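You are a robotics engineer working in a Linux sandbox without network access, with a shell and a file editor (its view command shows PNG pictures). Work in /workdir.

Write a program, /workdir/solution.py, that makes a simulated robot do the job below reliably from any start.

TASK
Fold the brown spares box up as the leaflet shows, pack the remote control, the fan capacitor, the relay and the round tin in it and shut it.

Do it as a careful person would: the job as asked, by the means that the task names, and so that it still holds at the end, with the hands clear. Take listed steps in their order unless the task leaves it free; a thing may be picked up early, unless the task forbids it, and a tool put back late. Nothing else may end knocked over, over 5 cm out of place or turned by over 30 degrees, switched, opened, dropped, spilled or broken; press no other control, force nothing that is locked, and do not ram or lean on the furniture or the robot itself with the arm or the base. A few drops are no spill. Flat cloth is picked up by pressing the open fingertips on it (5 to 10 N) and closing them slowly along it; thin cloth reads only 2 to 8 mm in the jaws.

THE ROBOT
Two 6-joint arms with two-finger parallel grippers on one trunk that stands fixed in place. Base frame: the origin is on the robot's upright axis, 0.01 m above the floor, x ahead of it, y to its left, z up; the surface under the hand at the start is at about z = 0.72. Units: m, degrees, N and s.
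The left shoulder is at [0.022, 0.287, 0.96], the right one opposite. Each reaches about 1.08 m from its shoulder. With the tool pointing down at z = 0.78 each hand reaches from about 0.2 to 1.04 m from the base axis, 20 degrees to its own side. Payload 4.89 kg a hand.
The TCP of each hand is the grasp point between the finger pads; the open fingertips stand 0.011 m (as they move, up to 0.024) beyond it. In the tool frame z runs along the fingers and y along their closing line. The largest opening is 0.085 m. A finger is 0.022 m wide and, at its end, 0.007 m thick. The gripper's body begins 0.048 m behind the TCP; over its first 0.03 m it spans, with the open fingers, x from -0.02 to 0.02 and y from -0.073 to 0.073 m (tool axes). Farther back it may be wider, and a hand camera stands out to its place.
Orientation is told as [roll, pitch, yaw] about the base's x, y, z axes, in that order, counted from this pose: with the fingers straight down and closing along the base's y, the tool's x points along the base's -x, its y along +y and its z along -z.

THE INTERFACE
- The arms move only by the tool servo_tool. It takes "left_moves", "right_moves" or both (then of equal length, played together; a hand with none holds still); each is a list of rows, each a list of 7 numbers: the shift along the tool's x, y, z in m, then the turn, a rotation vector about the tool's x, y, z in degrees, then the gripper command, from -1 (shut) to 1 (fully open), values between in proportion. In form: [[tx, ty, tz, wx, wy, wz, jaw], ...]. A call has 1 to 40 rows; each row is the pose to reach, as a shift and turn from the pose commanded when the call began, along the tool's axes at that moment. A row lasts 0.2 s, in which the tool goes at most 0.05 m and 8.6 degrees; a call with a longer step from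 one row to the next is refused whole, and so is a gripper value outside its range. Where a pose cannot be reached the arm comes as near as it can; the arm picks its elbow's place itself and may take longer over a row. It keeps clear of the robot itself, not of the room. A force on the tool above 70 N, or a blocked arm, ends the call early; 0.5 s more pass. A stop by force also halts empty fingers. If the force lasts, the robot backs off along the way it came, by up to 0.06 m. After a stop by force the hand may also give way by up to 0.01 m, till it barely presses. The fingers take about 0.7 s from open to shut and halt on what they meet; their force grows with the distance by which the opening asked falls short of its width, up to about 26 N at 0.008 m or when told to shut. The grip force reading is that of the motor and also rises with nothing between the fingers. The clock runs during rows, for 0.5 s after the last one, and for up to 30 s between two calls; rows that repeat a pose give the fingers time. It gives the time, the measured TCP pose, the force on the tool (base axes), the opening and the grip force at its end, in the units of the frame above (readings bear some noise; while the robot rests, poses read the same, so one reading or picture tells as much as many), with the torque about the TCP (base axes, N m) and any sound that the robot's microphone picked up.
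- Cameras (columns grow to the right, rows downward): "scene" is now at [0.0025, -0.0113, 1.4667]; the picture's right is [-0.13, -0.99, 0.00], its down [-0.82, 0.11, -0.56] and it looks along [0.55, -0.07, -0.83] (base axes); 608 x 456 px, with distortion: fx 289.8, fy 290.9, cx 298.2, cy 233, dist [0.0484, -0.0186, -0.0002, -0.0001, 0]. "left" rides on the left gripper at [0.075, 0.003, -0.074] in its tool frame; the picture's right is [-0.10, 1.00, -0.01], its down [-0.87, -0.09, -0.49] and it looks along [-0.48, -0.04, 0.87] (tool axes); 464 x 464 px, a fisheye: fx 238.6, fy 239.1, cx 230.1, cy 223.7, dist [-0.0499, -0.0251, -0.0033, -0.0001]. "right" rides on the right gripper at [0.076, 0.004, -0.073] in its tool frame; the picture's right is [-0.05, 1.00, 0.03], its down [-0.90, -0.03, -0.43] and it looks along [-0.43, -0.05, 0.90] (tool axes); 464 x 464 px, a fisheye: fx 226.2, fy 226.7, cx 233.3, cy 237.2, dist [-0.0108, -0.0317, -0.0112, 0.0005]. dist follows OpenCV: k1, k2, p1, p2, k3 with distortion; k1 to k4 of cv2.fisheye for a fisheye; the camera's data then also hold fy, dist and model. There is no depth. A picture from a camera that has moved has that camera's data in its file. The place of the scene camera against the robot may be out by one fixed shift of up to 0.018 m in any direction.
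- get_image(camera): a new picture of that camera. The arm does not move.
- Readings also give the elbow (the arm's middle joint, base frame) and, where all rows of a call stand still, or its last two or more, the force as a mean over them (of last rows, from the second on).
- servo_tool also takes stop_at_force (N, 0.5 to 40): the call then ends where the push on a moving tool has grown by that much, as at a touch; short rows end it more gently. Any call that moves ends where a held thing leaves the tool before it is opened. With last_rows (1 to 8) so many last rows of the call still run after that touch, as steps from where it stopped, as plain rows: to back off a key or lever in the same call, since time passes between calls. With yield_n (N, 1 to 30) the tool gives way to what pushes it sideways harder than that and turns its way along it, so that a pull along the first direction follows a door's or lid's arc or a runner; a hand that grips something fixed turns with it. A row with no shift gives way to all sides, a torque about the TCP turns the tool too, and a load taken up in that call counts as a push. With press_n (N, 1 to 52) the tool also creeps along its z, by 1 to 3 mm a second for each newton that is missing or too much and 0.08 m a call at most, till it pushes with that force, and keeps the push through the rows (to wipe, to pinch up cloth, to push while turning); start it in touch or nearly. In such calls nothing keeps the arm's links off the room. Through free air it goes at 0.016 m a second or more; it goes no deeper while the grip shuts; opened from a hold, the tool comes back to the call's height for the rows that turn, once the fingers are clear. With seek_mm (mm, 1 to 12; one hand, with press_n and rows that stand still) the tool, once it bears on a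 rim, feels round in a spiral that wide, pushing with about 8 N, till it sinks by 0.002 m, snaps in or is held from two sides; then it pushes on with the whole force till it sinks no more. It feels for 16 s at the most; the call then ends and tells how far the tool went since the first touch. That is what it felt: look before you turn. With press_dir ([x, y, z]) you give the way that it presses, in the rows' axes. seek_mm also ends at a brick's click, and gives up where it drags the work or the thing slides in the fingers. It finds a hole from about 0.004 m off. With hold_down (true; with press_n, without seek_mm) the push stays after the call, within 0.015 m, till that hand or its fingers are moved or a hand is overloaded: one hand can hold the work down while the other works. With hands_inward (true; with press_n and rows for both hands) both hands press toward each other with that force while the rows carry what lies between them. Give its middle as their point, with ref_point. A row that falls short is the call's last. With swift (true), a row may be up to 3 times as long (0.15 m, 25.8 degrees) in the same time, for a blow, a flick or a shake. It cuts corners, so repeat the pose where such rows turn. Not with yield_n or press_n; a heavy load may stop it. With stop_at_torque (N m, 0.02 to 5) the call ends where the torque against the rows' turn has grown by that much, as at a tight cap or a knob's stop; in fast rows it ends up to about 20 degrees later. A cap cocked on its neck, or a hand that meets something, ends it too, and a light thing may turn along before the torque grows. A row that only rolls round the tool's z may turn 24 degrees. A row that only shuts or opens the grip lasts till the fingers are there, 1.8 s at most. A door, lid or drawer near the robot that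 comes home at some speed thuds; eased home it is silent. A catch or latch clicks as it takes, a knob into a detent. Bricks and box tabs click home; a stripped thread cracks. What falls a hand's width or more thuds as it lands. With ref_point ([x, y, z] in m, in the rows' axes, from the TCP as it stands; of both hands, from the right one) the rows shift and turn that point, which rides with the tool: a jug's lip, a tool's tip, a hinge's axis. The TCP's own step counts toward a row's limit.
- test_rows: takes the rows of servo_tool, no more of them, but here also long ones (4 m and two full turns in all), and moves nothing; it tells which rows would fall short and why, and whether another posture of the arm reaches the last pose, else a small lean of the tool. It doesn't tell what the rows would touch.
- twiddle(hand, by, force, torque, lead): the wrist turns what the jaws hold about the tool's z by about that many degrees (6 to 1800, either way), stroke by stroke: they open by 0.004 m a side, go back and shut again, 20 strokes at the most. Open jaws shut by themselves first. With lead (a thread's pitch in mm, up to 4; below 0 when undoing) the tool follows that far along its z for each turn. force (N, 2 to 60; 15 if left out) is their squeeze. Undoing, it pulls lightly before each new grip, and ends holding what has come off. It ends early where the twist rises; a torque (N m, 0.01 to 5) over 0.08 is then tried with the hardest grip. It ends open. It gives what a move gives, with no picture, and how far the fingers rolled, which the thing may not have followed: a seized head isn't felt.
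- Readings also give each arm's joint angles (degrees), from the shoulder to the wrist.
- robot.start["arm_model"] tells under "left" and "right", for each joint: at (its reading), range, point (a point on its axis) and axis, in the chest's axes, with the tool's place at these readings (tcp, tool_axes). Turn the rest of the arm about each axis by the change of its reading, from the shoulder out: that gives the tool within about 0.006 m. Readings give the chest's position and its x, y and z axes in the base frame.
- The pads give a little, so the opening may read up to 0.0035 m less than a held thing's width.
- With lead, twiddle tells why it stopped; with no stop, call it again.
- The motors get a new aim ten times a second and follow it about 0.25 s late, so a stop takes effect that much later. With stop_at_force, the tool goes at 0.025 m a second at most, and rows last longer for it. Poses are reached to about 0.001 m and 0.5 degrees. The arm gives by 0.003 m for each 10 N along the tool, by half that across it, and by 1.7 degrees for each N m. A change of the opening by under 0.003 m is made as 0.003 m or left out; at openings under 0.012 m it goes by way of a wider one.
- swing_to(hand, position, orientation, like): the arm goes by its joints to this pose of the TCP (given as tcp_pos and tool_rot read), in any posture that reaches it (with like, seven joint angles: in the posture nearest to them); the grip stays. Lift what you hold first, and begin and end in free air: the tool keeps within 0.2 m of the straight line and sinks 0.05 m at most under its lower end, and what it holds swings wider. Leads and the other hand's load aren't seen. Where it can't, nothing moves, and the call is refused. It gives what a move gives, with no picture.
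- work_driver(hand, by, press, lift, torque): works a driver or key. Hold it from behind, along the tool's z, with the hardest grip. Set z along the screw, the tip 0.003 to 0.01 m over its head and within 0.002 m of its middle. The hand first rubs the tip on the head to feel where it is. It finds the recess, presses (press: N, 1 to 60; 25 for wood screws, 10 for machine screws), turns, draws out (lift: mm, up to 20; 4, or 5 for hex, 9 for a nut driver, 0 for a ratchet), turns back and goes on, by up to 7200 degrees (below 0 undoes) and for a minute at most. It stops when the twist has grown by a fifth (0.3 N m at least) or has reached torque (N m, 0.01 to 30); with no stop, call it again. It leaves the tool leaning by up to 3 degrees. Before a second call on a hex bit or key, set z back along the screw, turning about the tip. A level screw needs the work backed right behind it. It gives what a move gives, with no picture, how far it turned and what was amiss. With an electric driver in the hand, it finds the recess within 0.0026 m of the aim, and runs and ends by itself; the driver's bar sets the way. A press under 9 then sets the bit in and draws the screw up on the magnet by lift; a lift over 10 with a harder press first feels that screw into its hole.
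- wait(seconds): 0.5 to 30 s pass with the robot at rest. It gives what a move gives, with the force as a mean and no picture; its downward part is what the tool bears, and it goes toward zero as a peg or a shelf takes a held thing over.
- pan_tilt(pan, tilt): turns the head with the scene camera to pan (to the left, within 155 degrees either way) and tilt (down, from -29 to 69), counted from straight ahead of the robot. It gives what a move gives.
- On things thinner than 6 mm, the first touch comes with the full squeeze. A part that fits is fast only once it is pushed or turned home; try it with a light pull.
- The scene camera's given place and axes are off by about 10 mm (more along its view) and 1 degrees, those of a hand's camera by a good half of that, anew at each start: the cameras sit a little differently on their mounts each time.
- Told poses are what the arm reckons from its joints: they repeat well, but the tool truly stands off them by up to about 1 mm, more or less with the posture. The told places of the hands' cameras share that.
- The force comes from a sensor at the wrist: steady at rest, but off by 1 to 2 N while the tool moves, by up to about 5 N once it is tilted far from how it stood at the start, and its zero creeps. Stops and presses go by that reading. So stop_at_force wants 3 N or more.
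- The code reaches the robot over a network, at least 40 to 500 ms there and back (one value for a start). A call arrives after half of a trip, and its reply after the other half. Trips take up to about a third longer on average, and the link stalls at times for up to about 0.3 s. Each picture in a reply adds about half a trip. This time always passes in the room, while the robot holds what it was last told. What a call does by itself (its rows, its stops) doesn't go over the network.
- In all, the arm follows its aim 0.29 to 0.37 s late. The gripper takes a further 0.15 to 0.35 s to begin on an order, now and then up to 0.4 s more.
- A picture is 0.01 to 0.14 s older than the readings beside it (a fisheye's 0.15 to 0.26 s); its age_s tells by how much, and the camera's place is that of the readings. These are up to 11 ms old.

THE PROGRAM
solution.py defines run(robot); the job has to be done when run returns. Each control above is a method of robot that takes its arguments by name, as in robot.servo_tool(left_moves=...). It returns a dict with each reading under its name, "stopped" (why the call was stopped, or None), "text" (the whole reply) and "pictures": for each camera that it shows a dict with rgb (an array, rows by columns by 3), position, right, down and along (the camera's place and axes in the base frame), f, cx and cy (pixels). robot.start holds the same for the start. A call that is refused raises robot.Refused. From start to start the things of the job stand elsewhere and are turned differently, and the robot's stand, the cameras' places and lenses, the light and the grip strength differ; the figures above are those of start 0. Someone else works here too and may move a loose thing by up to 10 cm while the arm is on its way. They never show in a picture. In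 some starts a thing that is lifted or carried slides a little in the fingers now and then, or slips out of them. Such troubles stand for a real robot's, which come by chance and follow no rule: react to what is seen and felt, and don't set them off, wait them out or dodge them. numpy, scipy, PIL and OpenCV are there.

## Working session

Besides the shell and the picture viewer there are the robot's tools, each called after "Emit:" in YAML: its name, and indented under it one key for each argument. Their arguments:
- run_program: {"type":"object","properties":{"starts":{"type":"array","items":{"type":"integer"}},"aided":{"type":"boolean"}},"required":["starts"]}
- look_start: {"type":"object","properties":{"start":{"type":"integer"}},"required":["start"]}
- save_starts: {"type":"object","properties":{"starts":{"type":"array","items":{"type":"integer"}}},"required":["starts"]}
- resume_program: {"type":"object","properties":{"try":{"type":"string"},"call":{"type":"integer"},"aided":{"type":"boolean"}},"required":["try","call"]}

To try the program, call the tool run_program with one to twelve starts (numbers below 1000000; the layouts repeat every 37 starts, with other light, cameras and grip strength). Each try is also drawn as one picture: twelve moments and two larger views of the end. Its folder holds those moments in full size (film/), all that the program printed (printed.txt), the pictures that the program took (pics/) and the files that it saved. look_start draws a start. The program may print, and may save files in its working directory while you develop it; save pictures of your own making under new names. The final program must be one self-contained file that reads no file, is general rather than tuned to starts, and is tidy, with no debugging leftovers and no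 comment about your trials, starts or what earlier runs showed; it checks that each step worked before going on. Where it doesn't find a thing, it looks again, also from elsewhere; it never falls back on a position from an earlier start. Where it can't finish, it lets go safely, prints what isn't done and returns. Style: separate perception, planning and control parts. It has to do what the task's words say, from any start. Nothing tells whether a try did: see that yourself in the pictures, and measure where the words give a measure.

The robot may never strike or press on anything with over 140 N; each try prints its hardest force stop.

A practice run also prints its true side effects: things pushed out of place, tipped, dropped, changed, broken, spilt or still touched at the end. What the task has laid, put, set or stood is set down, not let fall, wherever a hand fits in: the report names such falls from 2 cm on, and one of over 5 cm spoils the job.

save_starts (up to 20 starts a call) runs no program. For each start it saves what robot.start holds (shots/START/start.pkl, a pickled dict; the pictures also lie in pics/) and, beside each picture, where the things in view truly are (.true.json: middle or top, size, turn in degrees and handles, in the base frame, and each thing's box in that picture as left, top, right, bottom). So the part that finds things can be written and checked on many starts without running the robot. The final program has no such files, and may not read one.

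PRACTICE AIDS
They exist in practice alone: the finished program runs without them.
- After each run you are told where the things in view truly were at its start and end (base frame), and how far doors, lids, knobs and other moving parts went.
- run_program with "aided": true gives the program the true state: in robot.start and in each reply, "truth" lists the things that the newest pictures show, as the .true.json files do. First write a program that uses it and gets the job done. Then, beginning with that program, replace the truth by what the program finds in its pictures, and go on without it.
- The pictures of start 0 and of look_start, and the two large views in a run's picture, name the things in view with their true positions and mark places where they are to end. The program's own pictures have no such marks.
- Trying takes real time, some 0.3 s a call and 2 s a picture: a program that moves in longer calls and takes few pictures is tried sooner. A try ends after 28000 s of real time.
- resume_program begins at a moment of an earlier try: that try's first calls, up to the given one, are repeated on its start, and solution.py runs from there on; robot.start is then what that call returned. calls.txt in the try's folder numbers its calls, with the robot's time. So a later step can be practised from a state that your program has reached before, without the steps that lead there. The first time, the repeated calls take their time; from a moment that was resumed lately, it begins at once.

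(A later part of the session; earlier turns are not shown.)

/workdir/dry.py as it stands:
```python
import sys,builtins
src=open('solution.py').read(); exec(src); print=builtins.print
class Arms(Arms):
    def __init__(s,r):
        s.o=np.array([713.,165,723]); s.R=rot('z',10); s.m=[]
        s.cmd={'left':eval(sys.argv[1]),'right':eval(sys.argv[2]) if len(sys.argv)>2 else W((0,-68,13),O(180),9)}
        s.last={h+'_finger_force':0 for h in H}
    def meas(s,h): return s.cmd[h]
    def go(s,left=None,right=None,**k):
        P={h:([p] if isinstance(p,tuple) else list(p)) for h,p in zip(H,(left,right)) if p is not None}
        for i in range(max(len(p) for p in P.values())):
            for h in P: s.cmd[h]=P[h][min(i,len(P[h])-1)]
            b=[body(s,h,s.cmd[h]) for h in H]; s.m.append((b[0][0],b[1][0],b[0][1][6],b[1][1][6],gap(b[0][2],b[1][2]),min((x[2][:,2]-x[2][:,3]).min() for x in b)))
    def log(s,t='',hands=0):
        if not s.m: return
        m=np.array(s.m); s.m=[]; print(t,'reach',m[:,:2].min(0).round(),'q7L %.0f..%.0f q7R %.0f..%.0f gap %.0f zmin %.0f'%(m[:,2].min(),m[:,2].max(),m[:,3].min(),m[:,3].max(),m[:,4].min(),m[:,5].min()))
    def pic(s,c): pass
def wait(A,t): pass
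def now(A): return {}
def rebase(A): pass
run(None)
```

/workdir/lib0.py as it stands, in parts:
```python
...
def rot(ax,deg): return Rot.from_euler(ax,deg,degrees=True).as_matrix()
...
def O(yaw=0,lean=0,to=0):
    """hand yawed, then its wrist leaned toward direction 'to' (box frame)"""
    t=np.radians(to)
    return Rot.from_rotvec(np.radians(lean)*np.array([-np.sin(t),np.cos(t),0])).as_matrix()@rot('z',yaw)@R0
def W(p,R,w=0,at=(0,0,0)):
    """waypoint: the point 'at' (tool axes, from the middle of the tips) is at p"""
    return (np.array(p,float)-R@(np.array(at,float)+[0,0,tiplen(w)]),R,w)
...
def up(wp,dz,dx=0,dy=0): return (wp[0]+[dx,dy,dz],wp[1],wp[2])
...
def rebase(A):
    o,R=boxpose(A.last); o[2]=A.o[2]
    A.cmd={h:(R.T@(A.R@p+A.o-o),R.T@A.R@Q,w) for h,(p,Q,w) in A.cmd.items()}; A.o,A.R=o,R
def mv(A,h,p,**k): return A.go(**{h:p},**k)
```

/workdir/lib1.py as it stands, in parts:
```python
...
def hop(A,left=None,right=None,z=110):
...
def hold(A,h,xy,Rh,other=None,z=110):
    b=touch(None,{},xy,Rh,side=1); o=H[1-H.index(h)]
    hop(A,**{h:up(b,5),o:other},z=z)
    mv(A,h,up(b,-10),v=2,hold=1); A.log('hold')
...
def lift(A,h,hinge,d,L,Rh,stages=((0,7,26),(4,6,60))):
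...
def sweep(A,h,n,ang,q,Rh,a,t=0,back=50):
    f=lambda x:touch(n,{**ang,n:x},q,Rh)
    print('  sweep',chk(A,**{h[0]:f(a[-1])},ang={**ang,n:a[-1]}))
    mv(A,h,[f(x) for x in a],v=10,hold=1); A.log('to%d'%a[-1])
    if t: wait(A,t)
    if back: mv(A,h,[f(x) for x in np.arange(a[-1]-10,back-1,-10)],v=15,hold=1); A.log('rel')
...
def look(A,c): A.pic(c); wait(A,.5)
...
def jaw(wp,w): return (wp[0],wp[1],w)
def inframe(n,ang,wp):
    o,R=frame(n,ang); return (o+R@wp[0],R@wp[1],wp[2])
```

View /workdir/v/a.png

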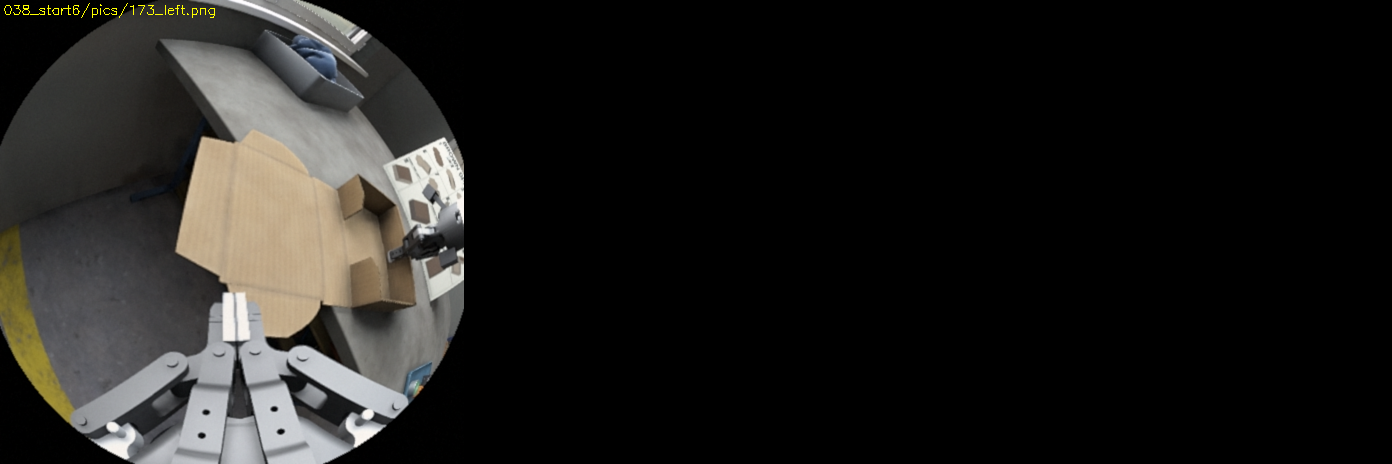

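```bash
cd /workdir && cat lib0.py lib1.py > solution.py && cat >> solution.py <<'EOF'
def run(robot):
    A=Arms(robot); A.o[2]=723; A.cmd={h:A.meas(h) for h in H}; h='left'; A.log('start')
    lg=lambda t:A.log(t+' w%.1f f%.1f'%(A.meas(h)[2],A.last[h+'_finger_force']))
    ang={'BW':42.5}; Rl=O(0,90,90)
    mv(A,h,up(A.cmd[h],0,-50)); mv(A,h,up(A.cmd[h],100))
    for n,sx in (('LW',-1),('RW',1)):
        f=lambda a,s,w:inframe(n,{**ang,n:a},W((sx*124,124.6+s,1.5),Rl,w))
        hop(A,left=f(0,200,30),z=220); look(A,h)
        mv(A,h,[f(0,92,30),f(0,92,6)],hold=1); lg('pinch')
        mv(A,h,[f(a,92,6) for a in range(0,61,6)],hold=1); lg('60')
        mv(A,h,[f(a,92,6) for a in range(66,115,6)],hold=1); lg('114'); wait(A,2)
        mv(A,h,[f(a,92,25) for a in (108,100,92,84,76,68,60)]+[f(60,150,25)],hold=1); lg('off')
        g=lambda x,s,w,b=8:inframe('LID',ang,W((sx*x,124.6+s,w/2-b),Rl,w))
        hop(A,left=g(145,150,36),z=0); look(A,h)
        mv(A,h,g(145,100,36)); lg('ready')
        mv(A,h,g(100,100,36),v=5,hold=1); lg('x100')
        mv(A,h,g(78,100,36),v=5,hold=1); lg('x78')
        for w in (24,18,14):
            mv(A,h,g(74,100,w,0),v=3,hold=1); lg('sq')
        wait(A,4); A.pic(h)
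        mv(A,h,[g(74,100,36),g(130,100,36),g(130,210,36)],v=10,hold=1); lg('done'); A.pic(h)
EOF
python3 dry.py "W((-65,240,118),O(-160,52,165))"
```

```text
  hop gap 269 reach 410 84 q7 -37 -161 gap 284 l: r:
pinch w6.0 f0.0 reach [397.  84.] q7L -163..-25 q7R -161..-161 gap 200 zmin 13
60 w6.0 f0.0 reach [430.  84.] q7L -25..39 q7R -161..-161 gap 186 zmin 13
114 w6.0 f0.0 reach [402.  84.] q7L 45..94 q7R -161..-161 gap 172 zmin 13
off w25.0 f0.0 reach [405.  84.] q7L 32..88 q7R -161..-161 gap 170 zmin 13
  hop gap 226 reach 451 84 q7 -32 -161 gap 247 l: r:
ready w36.0 f0.0 reach [414.  84.] q7L -32..32 q7R -161..-161 gap 211 zmin 13
x100 w36.0 f0.0 reach [423.  84.] q7L -24..-24 q7R -161..-161 gap 188 zmin 13
x78 w36.0 f0.0 reach [401.  84.] q7L -23..-23 q7R -161..-161 gap 180 zmin 13
sq w24.0 f0.0 reach [397.  84.] q7L -23..-23 q7R -161..-161 gap 181 zmin 13
sq w18.0 f0.0 reach [397.  84.] q7L -23..-23 q7R -161..-161 gap 184 zmin 13
sq w14.0 f0.0 reach [397.  84.] q7L -23..-23 q7R -161..-161 gap 187 zmin 13
done w36.0 f0.0 reach [397.  84.] q7L -37..-23 q7R -161..-161 gap 179 zmin 13
  hop gap 272 reach 179 84 q7 -25 -161 gap 284 l: r:
pinch w6.0 f0.0 reach [171.  84.] q7L -37..-17 q7R -161..-161 gap 200 zmin 13
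60 w6.0 f0.0 reach [201.  84.] q7L -75..-17 q7R -161..-161 gap 186 zmin 13
114 w6.0 f0.0 reach [218.  84.] q7L -129..-81 q7R -161..-161 gap 172 zmin 13
off w25.0 f0.0 reach [206.  84.] q7L -123..-75 q7R -161..-161 gap 170 zmin 13
  hop gap 226 reach 171 84 q7 -20 -161 gap 244 l: r:
ready w36.0 f0.0 reach [171.  84.] q7L -80..-16 q7R -161..-161 gap 205 zmin 13
x100 w36.0 f0.0 reach [224.  84.] q7L -17..-17 q7R -161..-161 gap 188 zmin 13
x78 w36.0 f0.0 reach [246.  84.] q7L -18..-18 q7R -161..-161 gap 180 zmin 13
sq w24.0 f0.0 reach [250.  84.] q7L -18..-18 q7R -161..-161 gap 181 zmin 13
sq w18.0 f0.0 reach [250.  84.] q7L -18..-18 q7R -161..-161 gap 184 zmin 13
sq w14.0 f0.0 reach [250.  84.] q7L -18..-18 q7R -161..-161 gap 187 zmin 13
done w36.0 f0.0 reach [170.  84.] q7L -25..-17 q7R -161..-161 gap 179 zmin 13
```

Emit:
resume_program:
  try: "038_start6"
  call: 135
  aided: true

```text
start 6: the program ran to its end; ended at 432 s after 44 calls; force stops 0; side effects: spares box front is still touched; spares box inner is still touched; picture: runs/039_start6/film.png
truly, at the start (base frame, m): brown spares box middle [0.706, 0.164, 0.724], turned -34.0 degrees; remote control middle [0.39, -0.173, 0.736], turned -148.0 degrees; brown spares box inside top [0.707, 0.166, 0.726], turned -34.0 degrees; fan capacitor middle [0.477, -0.215, 0.737], turned -2.0 degrees; relay middle [0.457, -0.154, 0.737], turned -102.0 degrees; round tin middle [0.471, -0.098, 0.736], turned -61.0 degrees; brown spares box left back ear middle [0.658, 0.314, 0.724], turned to 0.0 degrees (shut 90.0, open 0.0); brown spares box left side middle [0.603, 0.233, 0.724], turned to -0.0 degrees (shut 90.0, open 0.0); brown spares box left lid wing middle [0.722, 0.388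, 0.724], turned to 0.0 degrees (shut 90.0, open 0.0); brown spares box back wall middle [0.761, 0.246, 0.724], turned to -0.0 degrees (shut 90.0, open 0.0); brown spares box left front ear middle [0.549, 0.152, 0.724], turned to -0.0 degrees (shut 90.0, open 0.0); brown spares box lid middle [0.813, 0.323, 0.724], turned to -0.0 degrees (shut 90.0, open 0.0); brown spares box front wall middle [0.651, 0.083, 0.724], turned to -0.0 degrees (shut 90.0, open 0.0); blue picking tray middle [0.433, -0.169, 0.729], turned -174.0 degrees; brown spares box wall top middle [0.634, 0.058, 0.724], turned to -0.0 degrees (shut 90.0, open 0.0); brown spares box lid flap middle [0.862, 0.396, 0.724], turned to 0.0 degrees (shut 90.0, open 0.0)
truly, at the end (base frame, m): brown spares box middle [0.713, 0.167, 0.725], turned 11.0 degrees; remote control middle [0.39, -0.173, 0.736], turned -148.0 degrees; brown spares box inside top [0.713, 0.169, 0.726], turned 11.0 degrees; fan capacitor middle [0.477, -0.215, 0.737], turned -2.0 degrees; relay middle [0.457, -0.154, 0.737], turned -102.0 degrees; round tin middle [0.471, -0.098, 0.736], turned -61.0 degrees; brown spares box inner wall middle [0.725, 0.103, 0.752], turned to 91.6 degrees (shut 90.0, open 0.0); brown spares box front wall middle [0.726, 0.096, 0.751], turned to 89.7 degrees (shut 90.0, open 0.0); brown spares box wall top middle [0.725, 0.1, 0.778], turned to 89.0 degrees (shut 90.0, open 0.0); brown spares box right front ear middle [0.792, 0.112, 0.752], turned to 89.6 degrees (shut 90.0, open 0.0); brown spares box right side middle [0.808, 0.184, 0.752], turned to 89.2 degrees (shut 90.0, open 0.0); brown spares box left side middle [0.618, 0.149, 0.751], turned to 89.2 degrees (shut 90.0, open 0.0); brown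 spares box right back ear middle [0.767, 0.246, 0.752], turned to 90.4 degrees (shut 90.0, open 0.0); brown spares box left back ear middle [0.634, 0.221, 0.751], turned to 90.9 degrees (shut 90.0, open 0.0); brown spares box lid flap middle [0.671, 0.392, 0.86], turned to -1.4 degrees (shut 90.0, open 0.0); brown spares box back wall middle [0.696, 0.257, 0.742], turned to 41.6 degrees (shut 90.0, open 0.0)
truly, parts that move: brown spares box left back ear turns from 90 (shut) to 0 (open) degrees: 0 at the start, 0 to 91.1 on the way, 90.9 at the end; brown spares box left side turns from 90 (shut) to 0 (open) degrees: -0 at the start, -0 to 89.2 on the way, 89.2 at the end; brown spares box left lid wing turns from 90 (shut) to 0 (open) degrees: 0 at the start, 0 to 73.5 on the way, 41.1 at the end; brown spares box back wall turns from 90 (shut) to 0 (open) degrees: -0 at the start, -0 to 90.5 on the way, 41.6 at the end; brown spares box left front ear turns from 90 (shut) to 0 (open) degrees: -0 at the start, -0 to 89.6 on the way, 89.6 at the end; brown spares box lid turns from 90 (shut) to 0 (open) degrees: -0 at the start, -2 to 12.5 on the way, -0.1 at the end; brown spares box front wall turns from 90 (shut) to 0 (open) degrees: -0 at the start, -0 to 90.4 on the way, 89.7 at the end; brown spares box wall top turns from 90 (shut) to 0 (open) degrees: -0 at the start, -0 to 89.2 on the way, 89 at the end
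```

```bash
cd /workdir && cat > LL <<'EOF'
#!/bin/bash
./L 1 400 | sed -E 's/ (LS|RS|RFE|LFE|FW|WT|IW|LBE|RBE)=(8[789]|9[01])\.[0-9]//g'
EOF
chmod +x LL; ./LL; ./P 4 .8; tail -1 runs/039*/calls.txt
```

```text
runs/039_start6
start t=337/68 L[-66.9 239.3 118.8] F[-0.6 -1.4  2.3] R[  0.4 -68.6   9.6] F[ 2.4 -1.2 21.8] box[ 0.   0.  -0.2] -0.0 tilt0 LID=0.4 FL=1.4
  hop gap 269 reach 410 84 q7 -37 -161 gap 285 l: r:FW0,WT1,IW-0
pinch w5.9 f0.0 t=350/92 L[-123.9  178.6   99.2] F[-2.  -0.   0.7] R[  0.3 -68.9   8.7] F[ 2.6 -1.1 19.8] box[ 0.   0.  -0.2] -0.0 tilt0 LID=0.4 FL=1.4
60 w7.2 f3.1 t=354/98 L[-109.   159.6  120.1] F[-5.4  0.8  1.8] R[  0.6 -68.6   8.3] F[ 3.6 -0.1 18.7] box[ 1.1  0.4 -0.2] -0.9 tilt0 LID=-1.4 LW=50.9 FL=1.4
   !! ['stopped in row 4 (left hand): the held thing left the tool; the commanded pose is now the measured one']
114 w6.8 f2.1 t=355/102 L[-97.4 157.  122.7] F[-3.6  0.4  0.7] R[  0.7 -68.7   8.2] F[ 1.  -1.   0.7] box[ 1.1  0.1 -0.2] -0.9 tilt0 LID=-0.3 LW=73.5 FL=1.4
off w24.8 f0.0 t=362/112 L[-107.5  202.3  159.2] F[-1.9 -0.6  0.5] R[  0.6 -68.5   8.2] F[-0.4 -0.4 -0.2] box[ 1.1  0.6 -0.2] -0.6 tilt0 LW=41.1 FL=-1.5
  hop gap 228 reach 451 84 q7 -32 -161 gap 250 l: r:None5,FW-0,WT1,IW-1
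ready w36.7 f0.0 t=369/123 L[-144.3  179.2  111.6] F[-2.7 -0.5  0.9] R[  0.6 -68.5   8.1] F[ 0.3 -1.2 -1.2] box[ 0.9  0.4 -0.2] -0.4 tilt0 LW=41.1 FL=-1.5
x100 w36.7 f0.1 t=371/127 L[-99.5 179.5 111.5] F[-2.4 -1.   0.9] R[  0.6 -68.5   8.1] F[ 1.3 -1.4 -1.2] box[ 0.7  0.4 -0.2] -0.4 tilt0 LID=-0.9 LW=41.1 FL=-1.5
x78 w36.7 f0.6 t=373/130 L[-78.2 180.1 112.2] F[-6.4  1.6  2.1] R[  1.6 -69.3   8.3] F[ 4.2 -1.6 -0.6] box[ 5.  -0.7 -0.2] -3.3 tilt0 LID=-0.9 LW=41.1 FL=-1.4
sq w23.6 f0.8 t=375/132 L[-74.5 178.9 113. ] F[-6.7  1.8  2.2] R[  1.5 -69.2   8.6] F[ 4.3 -1.3 -0.1] box[ 5.7 -0.6  0.5] -3.9 tilt0 LID=-0.9 LW=41.1 FL=-1.3
sq w17.6 f0.0 t=376/134 L[-74.  180.  110.9] F[-3.6  0.7  2.2] R[  1.2 -69.1   8.2] F[ 2.4 -2.7 -0.4] box[ 3.6 -0.3 -0.2] -2.7 tilt0 LID=-1.6 LW=41.1 FL=-1.7
sq w14.0 f0.6 t=377/136 L[-74.  181.7 109.6] F[-4.2  0.   1.6] R[  0.8 -68.8   8.7] F[ 1.8 -1.8 -0.2] box[ 3.4  0.3 -0.2] -2.5 tilt0 LID=-2.0 LW=41.1 FL=-2.3
done w36.0 f0.1 t=386/151 L[-130.4  260.7  186.1] F[-2.2 -0.3  0.4] R[  0.5 -68.5   8.3] F[ 1.3 -0.8 -0.1] box[ 1.   0.5 -0.2] -0.6 tilt0 BW=42.1 FL=-1.3
  hop gap 273 reach 179 84 q7 -25 -161 gap 286 l: r:None5,FW-0,WT1,IW-1
pinch w5.6 f0.1 t=394/163 L[123.9 178.5  99.9] F[-2.5 -0.3  1.2] R[  0.6 -68.9   8.3] F[ 0.7 -0.6 -0.5] box[ 0.9 -0.1 -0.2] -0.6 tilt0 LID=-0.9 RW=0.2 FL=-1.3
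60 w7.2 f4.3 t=397/170 L[109.2 160.6 120.5] F[0.4 1.3 2.2] R[  0.2 -68.7   8. ] F[-2.4 -1.9 -0.6] box[-1.   0.4 -0.2] 0.2 tilt0 LID=-1.5 RW=49.4 FL=-1.3
   !! ['stopped in row 10 (left hand): the held thing left the tool; the commanded pose is now the measured one']
114 w6.5 f2.2 t=400/176 L[ 79.  160.  121.4] F[-0.7  0.1  1.2] R[  0.3 -68.7   8.2] F[-1.4 -1.4 -0.8] box[-0.9  0.1 -0.2] 0.6 tilt0 LID=-1.6 RW=105.6 FL=-5.6
off w25.2 f0.0 t=406/185 L[108.2 202.5 159.1] F[-2.4 -1.2  0.6] R[  0.2 -68.7   8.1] F[ 0.4 -0.9 -0.8] box[-1.1  0.2 -0.2] 0.5 tilt0 RW=58.0 FL=-1.5
  hop gap 228 reach 171 85 q7 -20 -162 gap 245 l: r:None5,FW-0,WT1,IW-0
ready w36.4 f0.0 t=412/194 L[144.7 178.  111.1] F[-2.2 -0.2  1.1] R[  0.2 -68.7   8. ] F[-0.3 -1.  -0.9] box[-1.   0.4 -0.2] 0.2 tilt0 RW=58.0 FL=-1.5
x100 w36.4 f0.0 t=415/198 L[100.6 178.4 112. ] F[-0.3 -0.   1.5] R[  0.1 -68.6   8.1] F[-1.3 -0.9 -0.6] box[-1.6  0.2 -0.2] 1.1 tilt0 LID=-0.6 RW=88.5 FL=-1.5
x78 w36.4 f1.4 t=417/201 L[ 79.3 179.4 112.3] F[2.9 1.9 2.6] R[ -1.  -68.8   8.2] F[-4.5 -2.6  0.1] box[-7.5 -0.5 -0.2] 5.0 tilt0 LID=-0.2 RW=94.4 FL=-1.5
sq w23.9 f0.8 t=418/204 L[ 75.6 177.9 113.6] F[2.8 0.8 1.1] R[ -1.  -68.6   8.4] F[-4.  -2.4  0.8] box[-8.4 -0.2  0.2] 5.9 tilt0 RW=94.2 FL=-1.5
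sq w18.0 f0.0 t=420/208 L[ 75.2 179.2 111.3] F[1.8 0.3 1.1] R[ -0.7 -68.6   8.5] F[-3.1 -1.8  0.4] box[-8.6 -0.4  0.5] 6.1 tilt0 RW=94.0 FL=-1.5
sq w10.8 f0.6 t=422/212 L[ 74.9 180.9 109.6] F[2.3 0.4 1.1] R[ -0.7 -68.4   8.5] F[-3.7 -2.1  1. ] box[-8.6 -0.2  0.5] 6.4 tilt0 RW=94.0 FL=-1.5
done w35.6 f0.1 t=432/227 L[129.9 259.5 185.4] F[-2.4 -0.9  0.2] R[  0.3 -69.2   8.6] F[ 0.6 -1.2 -0.4] box[-1.1 -0.3  0.2] 0.2 tilt0 FL=-1.4
179 431.7 s get_image
```

View /workdir/v/a.png

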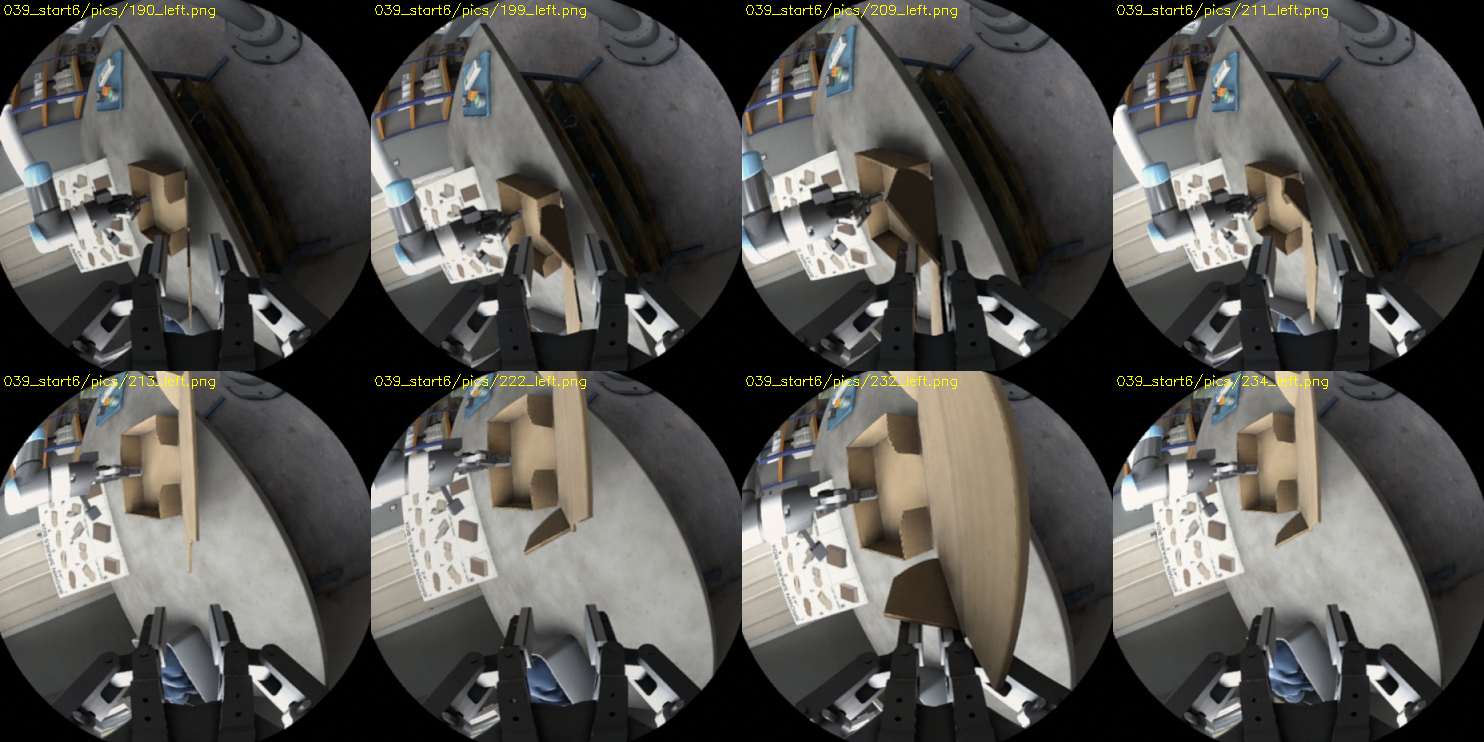

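```bash
cd /workdir && cat lib0.py lib1.py > solution.py && cat >> solution.py <<'EOF'
def run(robot):
    A=Arms(robot); A.o[2]=723; A.cmd={h:A.meas(h) for h in H}; h='left'; A.log('start')
    lg=lambda t:A.log(t+' w%.1f f%.1f'%(A.meas(h)[2],A.last[h+'_finger_force']))
    A.cmd['right']=jaw(A.cmd['right'],0)
    A.go(right=A.cmd['right'],hold=6,press_n=45,hold_down=True); lg('hold')
    ang={'BW':42.5}; Rl=O(0,90,90)
    mv(A,h,up(A.cmd[h],0,-50)); mv(A,h,up(A.cmd[h],100))
    for n,sx in (('LW',-1),('RW',1)):
        f=lambda a,s,w:inframe(n,{**ang,n:a},W((sx*125,124.6+s,1.5),Rl,w))
        hop(A,left=f(0,200,30),z=220); look(A,h)
        mv(A,h,[f(0,92,30),f(0,92,12)]); mv(A,h,jaw(A.cmd[h],0)); lg('pinch')
        mv(A,h,[f(a,92,0) for a in range(0,115,6)],hold=1); lg('114'); wait(A,3)
        mv(A,h,jaw(A.cmd[h],16))
        mv(A,h,[f(a,92,25) for a in (108,100,92,84,76,68)]+[f(64,150,25)],hold=1); lg('off')
        g=lambda a,gap,b=6,s=100:inframe('LID',ang,W((sx*(103-a),124.6+s,(gap+3+b)/2-b),Rl,gap+3+b))
        hop(A,left=g(-38,28,s=150),z=0)
        mv(A,h,g(-38,28)); 
        mv(A,h,[g(-22,29),g(-10,34),g(5,35)],v=5,hold=1); lg('a5')
        mv(A,h,[g(24,32,3),g(34,26,0)],v=5,hold=1); lg('a34')
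        mv(A,h,[g(42,18,0),g(45,10,0)],v=3,hold=1); lg('a45')
        wait(A,4); A.pic(h)
        mv(A,h,[g(35,36),g(-20,42),g(-20,42,s=210)],v=10,hold=1); lg('done')
    Rf=rot('z',30)@Rl
    f=lambda a,d,w:inframe('FL',{**ang,'FL':a},W((-30,257.9+d,1.5),Rf,w))
    hop(A,left=f(0,70,30),z=240); look(A,h)
    mv(A,h,[f(0,22,30),f(0,22,12)]); mv(A,h,jaw(A.cmd[h],0)); lg('pinch')
    mv(A,h,[f(a,22,0) for a in range(0,109,6)],hold=1); lg('108'); wait(A,3)
    mv(A,h,jaw(A.cmd[h],16))
    mv(A,h,[f(a,22,25) for a in (100,92,84,76,68)]+[f(62,70,25)],hold=1); lg('off')
    g=lambda a,gap,b=6:inframe('LID',ang,W((0,257.9-a,(gap+3+b)/2-b),Rl,gap+3+b))
    hop(A,left=g(-50,28),z=230); look(A,h)
    mv(A,h,[g(-22,27),g(-10,32),g(5,34)],v=5,hold=1); lg('a5')
    mv(A,h,[g(24,32,3),g(34,26,0)],v=5,hold=1); lg('a34')
    mv(A,h,[g(34,18,0),g(34,3,0)],v=3,hold=1); mv(A,h,jaw(A.cmd[h],0)); lg('sq')
    wait(A,8); A.pic(h)
    mv(A,h,[g(34,36),g(-10,44),g(-70,44)],v=10,hold=1); lg('done'); A.pic(h); A.pic('scene')
EOF
python3 dry.py "W((-65,240,118),O(-160,52,165))" | tail -10
```

```text
done w51.0 f0.0 reach [177.  84.] q7L -25..-16 q7R -161..-161 gap 173 zmin 13
  hop gap 265 reach 487 84 q7 -5 -161 gap 265 l: r:
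pinch w0.0 f0.0 reach [167.  84.] q7L -25..2 q7R -161..-161 gap 222 zmin 13
108 w0.0 f0.0 reach [355.  84.] q7L 1..2 q7R -161..-161 gap 16 zmin 13
off w25.0 f0.0 reach [355.  84.] q7L 1..4 q7R -161..-161 gap 16 zmin 13
  hop gap 148 reach 302 84 q7 -28 -161 gap 244 l: r:
a5 w43.0 f0.0 reach [288.  84.] q7L -28..4 q7R -161..-161 gap 148 zmin 13
a34 w29.0 f0.0 reach [322.  84.] q7L -20..-20 q7R -161..-161 gap 170 zmin 13
sq w0.0 f0.0 reach [324.  84.] q7L -21..-20 q7R -161..-161 gap 175 zmin 13
done w53.0 f0.0 reach [295.  84.] q7L -28..-19 q7R -161..-161 gap 165 zmin 13
```

Emit:
resume_program:
  try: "038_start6"
  call: 135
  aided: true

```text
start 6: the program ran to its end; ended at 482 s after 58 calls; force stops 0; side effects: spares box is still touched; spares box front is still touched; spares box inner is still touched; picture: runs/040_start6/film.png
truly, at the start (base frame, m): brown spares box middle [0.706, 0.164, 0.724], turned -34.0 degrees; remote control middle [0.39, -0.173, 0.736], turned -148.0 degrees; brown spares box inside top [0.707, 0.166, 0.726], turned -34.0 degrees; fan capacitor middle [0.477, -0.215, 0.737], turned -2.0 degrees; relay middle [0.457, -0.154, 0.737], turned -102.0 degrees; round tin middle [0.471, -0.098, 0.736], turned -61.0 degrees; brown spares box left back ear middle [0.658, 0.314, 0.724], turned to 0.0 degrees (shut 90.0, open 0.0); brown spares box left side middle [0.603, 0.233, 0.724], turned to -0.0 degrees (shut 90.0, open 0.0); brown spares box left lid wing middle [0.722, 0.388, 0.724], turned to 0.0 degrees (shut 90.0, open 0.0); brown spares box back wall middle [0.761, 0.246, 0.724], turned to -0.0 degrees (shut 90.0, open 0.0); brown spares box left front ear middle [0.549, 0.152, 0.724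], turned to -0.0 degrees (shut 90.0, open 0.0); brown spares box lid middle [0.813, 0.323, 0.724], turned to -0.0 degrees (shut 90.0, open 0.0); brown spares box front wall middle [0.651, 0.083, 0.724], turned to -0.0 degrees (shut 90.0, open 0.0); blue picking tray middle [0.433, -0.169, 0.729], turned -174.0 degrees; brown spares box wall top middle [0.634, 0.058, 0.724], turned to -0.0 degrees (shut 90.0, open 0.0); brown spares box lid flap middle [0.862, 0.396, 0.724], turned to 0.0 degrees (shut 90.0, open 0.0)
truly, at the end (base frame, m): brown spares box middle [0.713, 0.168, 0.724], turned 12.0 degrees; remote control middle [0.39, -0.173, 0.736], turned -148.0 degrees; brown spares box inside top [0.713, 0.17, 0.726], turned 12.0 degrees; fan capacitor middle [0.477, -0.215, 0.737], turned -2.0 degrees; relay middle [0.457, -0.154, 0.737], turned -102.0 degrees; round tin middle [0.471, -0.098, 0.736], turned -61.0 degrees; brown spares box front wall middle [0.727, 0.098, 0.751], turned to 89.6 degrees (shut 90.0, open 0.0); brown spares box inner wall middle [0.726, 0.104, 0.752], turned to 96.0 degrees (shut 90.0, open 0.0); brown spares box wall top middle [0.727, 0.101, 0.777], turned to 84.5 degrees (shut 90.0, open 0.0); brown spares box right front ear middle [0.793, 0.115, 0.751], turned to 89.6 degrees (shut 90.0, open 0.0); brown spares box right side middle [0.808, 0.188, 0.751], turned to 89.2 degrees (shut 90.0, open 0.0); brown spares box left side middle [0.618, 0.148, 0.751], turned to 89.2 degrees (shut 90.0, open 0.0); brown spares box lid flap middle [0.66, 0.425, 0.803], turned to -17.3 degrees (shut 90.0, open 0.0); brown spares box right back ear middle [0.765, 0.249, 0.751], turned to 90.3 degrees (shut 90.0, open 0.0); brown spares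 box left back ear middle [0.633, 0.221, 0.751], turned to 90.9 degrees (shut 90.0, open 0.0); brown spares box back wall middle [0.694, 0.26, 0.738], turned to 32.2 degrees (shut 90.0, open 0.0)
truly, parts that move: brown spares box left back ear turns from 90 (shut) to 0 (open) degrees: 0 at the start, 0 to 91 on the way, 90.9 at the end; brown spares box left side turns from 90 (shut) to 0 (open) degrees: -0 at the start, -0 to 89.2 on the way, 89.2 at the end; brown spares box left lid wing turns from 90 (shut) to 0 (open) degrees: 0 at the start, 0 to 113.4 on the way, 63.8 at the end; brown spares box back wall turns from 90 (shut) to 0 (open) degrees: -0 at the start, -0 to 66.7 on the way, 32.2 at the end; brown spares box left front ear turns from 90 (shut) to 0 (open) degrees: -0 at the start, -0 to 89.6 on the way, 89.6 at the end; brown spares box lid turns from 90 (shut) to 0 (open) degrees: -0 at the start, -25.5 to 6.3 on the way, -10.7 at the end; brown spares box front wall turns from 90 (shut) to 0 (open) degrees: -0 at the start, -0 to 90 on the way, 89.6 at the end; brown spares box wall top turns from 90 (shut) to 0 (open) degrees: -0 at the start, -0 to 90.1 on the way, 84.5 at the end
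```

```bash
cd /workdir && ./LL; ./P 5 .7; tail -1 runs/040*/calls.txt
```

```text
runs/040_start6
start t=337/7 L[-66.9 239.3 118.8] F[-0.6 -1.4  2.3] R[  0.4 -68.6   9.6] F[ 2.4 -1.2 21.8] box[ 0.   0.  -0.2] -0.0 tilt0 LID=0.4 FL=1.4
hold w0.0 f29.7 t=339/10 L[-67.4 239.2 119.3] F[-0.9 -1.7  2.2] R[  0.5 -68.6   9.4] F[-5.8 -2.4 44. ] box[ 0.   0.  -0.2] -0.0 tilt0 LID=0.4 FL=1.4
  hop gap 269 reach 411 84 q7 -37 -161 gap 287 l: r:FW-3,WT-3,IW-4
pinch w2.9 f32.8 t=356/41 L[-124.8  179.1  100. ] F[-2.   0.2  1.2] R[  1.2 -68.6   7.8] F[-3.3 -3.2 43.8] box[ 0.9  0.1 -0.2] -0.4 tilt0 FL=1.4
114 w3.2 f32.5 t=360/52 L[-78.7 158.5 121.9] F[-3.1  0.4  2.5] R[  1.4 -68.5   7.3] F[-3.  -2.9 43. ] box[ 0.8 -0.1 -0.2] -0.1 tilt0 LID=-0.5 LW=113.3 FL=-7.4
off w25.2 f0.0 t=368/66 L[-106.4  201.4  161.1] F[-2.8 -0.5  0.6] R[  1.6 -68.3   6.5] F[-4.1 -3.5 44.6] box[ 0.9  0.6 -0.2] -0.2 tilt0 LW=63.9 FL=-1.5
  hop gap 227 reach 447 84 q7 -31 -161 gap 247 l: r:FW-3,WT-3,IW-4
a5 w43.2 f0.7 t=376/80 L[-99.9 175.2 115.8] F[-8.7  1.8  2.1] R[  2.4 -68.1   5.5] F[-1.  -1.7 42.6] box[ 2.1  0.4 -0.2] -0.6 tilt0 LID=-0.6 LW=92.8 FL=-1.5
a34 w28.1 f0.2 t=378/86 L[-71.6 177.3 115. ] F[-13.3   4.5   4.1] R[  4.7 -68.7   3.9] F[ 4.1  0.1 42.1] box[11.1 -0.2 -0.2] -6.3 tilt0 LW=98.4 FL=-1.5
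   !! ['stopped in row 6 (left hand): the held thing left the tool; the commanded pose is now the measured one']
a45 w12.1 f0.4 t=380/90 L[-61.2 183.  110. ] F[-7.   1.7  2.3] R[  5.4 -68.9   3.3] F[ 5.1 -2.6 42.1] box[14.5 -0.8 -0.2] -8.6 tilt0 LW=101.9 FL=-1.5
done w50.8 f0.0 t=390/106 L[-122.7  253.4  192.6] F[-2.3 -0.7  1. ] R[  4.9 -68.7   3.1] F[ 2.9 -3.3 44.1] box[13.6 -0.5 -0.2] -8.4 tilt0 BW=42.0 LW=63.9
  hop gap 269 reach 178 83 q7 -25 -159 gap 287 l: r:None0,FW-3,WT-2,IW-4
pinch w4.0 f34.1 t=399/121 L[126.2 179.5 101.7] F[-3.6  4.7  5.8] R[  4.6 -68.5   2.8] F[ 3.4 -3.2 42. ] box[13.1 -0.3 -0.2] -7.8 tilt0 LID=6.3 FL=6.4
114 w3.2 f32.4 t=404/132 L[ 84.6 162.4 126.2] F[13.3  7.7  8.7] R[  1.4 -68.5   1.8] F[-4.4 -3.5 41.5] box[-0.   0.3 -0.2] 0.6 tilt0 BW=65.0 LID=-23.2 FL=-35.9
off w25.2 f0.1 t=412/152 L[107.  200.8 160.8] F[-2.1 -1.7  0.8] R[  1.4 -68.6   1.6] F[-4.5 -4.5 45.1] box[-0.5  0.3 -0.2] 0.8 tilt0 FL=-17.3
  hop gap 228 reach 175 83 q7 -20 -159 gap 246 l: r:None0,FW-3,WT-2,IW-4
a5 w43.2 f0.0 t=420/168 L[ 99.7 174.8 116.6] F[ 3.6 -0.8  0.1] R[  1.4 -68.5   1.6] F[-3.3 -3.  40.9] box[-0.5  0.3 -0.2] 0.8 tilt0 LID=-9.1 FL=-17.3
a34 w29.2 f0.2 t=423/173 L[ 69.5 175.4 115. ] F[ 0.2 -0.1  1.7] R[  1.2 -67.5   1.8] F[-5.6 -1.8 42.9] box[-2.5  1.3 -0.2] 2.3 tilt0 LID=-9.8 FL=-17.3
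a45 w13.1 f0.0 t=425/177 L[ 58.6 181.  109.1] F[-2.2 -0.7  0.8] R[  1.3 -67.5   1.8] F[-2.7 -0.9 40.4] box[-2.5  1.3 -0.2] 2.3 tilt0 LID=-10.5 FL=-17.3
done w51.7 f0.1 t=434/197 L[122.8 253.  193.3] F[-2.6 -0.5  0.6] R[  1.4 -67.5   1.8] F[-5.  -2.4 42.5] box[-2.1  1.3 -0.2] 2.3 tilt0 IW=93.3 BW=31.3
  hop gap 268 reach 487 83 q7 -5 -159 gap 269 l: r:None0,FW-3,WT-2,IW-4
pinch w0.0 f26.8 t=443/214 L[-29.8 224.5 142.9] F[-1.7 -1.1  1.6] R[  1.5 -67.5   1.7] F[-1.6 -1.5 42.4] box[-1.9  1.2 -0.2] 1.8 tilt0 WT=86.1 IW=94.4 LID=-10.7 LW=63.8 FL=-17.3
108 w0.0 f26.8 t=448/225 L[-29.5 188.9 138.4] F[1.7 0.1 2. ] R[  1.5 -67.5   1.8] F[-1.6 -0.8 42.4] box[-1.6  1.2 -0.2] 1.7 tilt0 WT=85.6 IW=94.9 LID=-10.7 LW=63.8 FL=-17.3
off w24.8 f0.1 t=455/239 L[-29.7 191.1 195.2] F[ 0.6 -0.6  0.4] R[  1.5 -67.5   1.8] F[-2.6 -1.8 46.8] box[-1.6  1.2 -0.2] 1.7 tilt0 WT=85.1 IW=95.4 LW=63.8 FL=-17.3
  hop gap 148 reach 302 83 q7 -28 -159 gap 248 l: r:None0,FW-3,WT-2,IW-4
a5 w43.9 f0.1 t=464/255 L[  0.6 195.5 134.2] F[-2.3 -0.2  1.2] R[  1.6 -67.5   1.7] F[-1.  -1.1 42.3] box[-1.3  1.2 -0.2] 1.7 tilt0 WT=84.8 IW=95.8 LID=-10.7 LW=63.8 RW=54.5 FL=-17.3
a34 w28.8 f0.0 t=466/259 L[  0.4 174.8 114.3] F[-3.3  0.4  0.9] R[  1.6 -67.4   1.7] F[-1.2 -1.3 42.2] box[-1.3  1.2 -0.2] 1.7 tilt0 WT=84.7 IW=95.8 LID=-10.7 LW=63.8 RW=54.5 FL=-17.3
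sq w0.0 f28.6 t=470/266 L[  0.6 182.3 106.1] F[-2.3 -0.6  1.1] R[  1.6 -67.4   1.8] F[-3.3 -1.9 44.5] box[-1.3  1.2 -0.2] 1.7 tilt0 WT=84.6 IW=95.9 LID=-10.7 LW=63.8 RW=54.5 FL=-17.3
done w53.6 f0.1 t=482/288 L[ -0.1 247.5 188.6] F[-2.9 -0.3  0.7] R[  1.7 -67.4   1.8] F[-2.5 -1.6 42.9] box[-1.2  1.4 -0.2] 1.4 tilt0 WT=84.5 IW=96.0 FL=-17.3
193 482.0 s get_image
```

View /workdir/v/a.png

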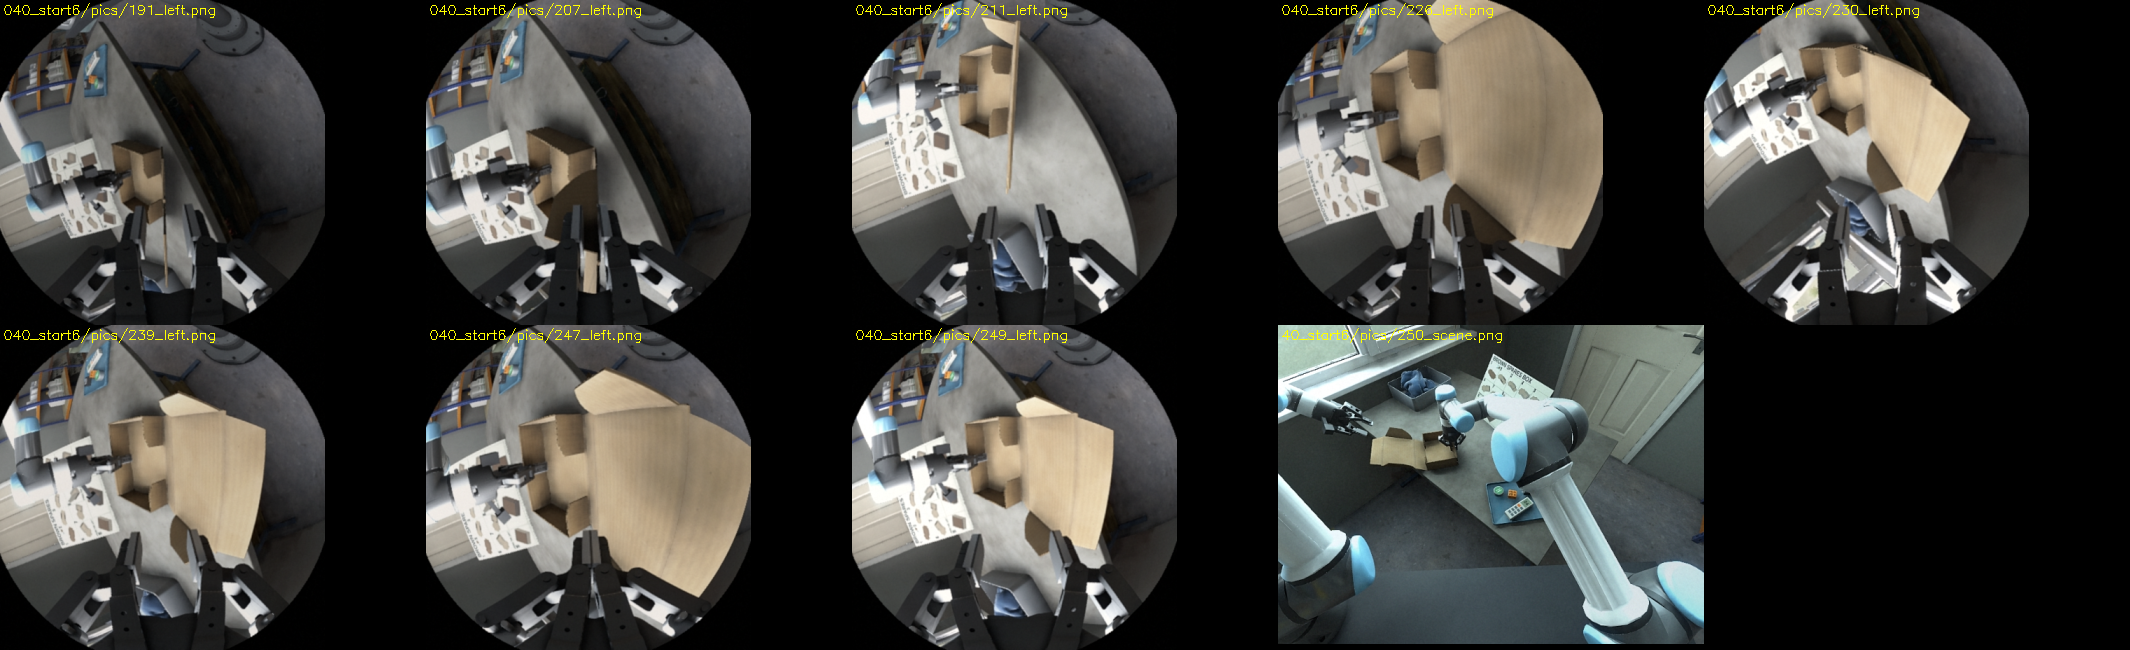

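```bash
cd /workdir && grep -h "hold(A,'right'" runs/0{1,2}*/solution.py | sort | uniq -c; grep -h "side(A,'left',-1" runs/0{1,2}*/solution.py | sort | uniq -c
cat lib0.py lib1.py > solution.py && cat >> solution.py <<'EOF'
def run(robot):
    A=Arms(robot); A.log('start'); h='left'
    hold(A,'right',(10,-20),O(-70,45,-90),W((-165,20,90),O(0,2,0)),z=200); look(A,h); rebase(A)
    Rh=O(0,2,0); lift(A,h,(-96.5,20),(-1,0),53,Rh); A.log('F')
    sweep(A,h,'LS',{},(-138,20),Rh,range(80,91,10),0,0); wait(A,1); A.log('F90')
    sweep(A,h,'LS',{},(-138,20),Rh,range(100,151,10),12,70)
EOF
```

```text
      2     hold(A,'right',(20,-45),O(-90,50,-90)); rebase(A)
      3     side(A,'left',-1,0,0,(90,110,122))
```

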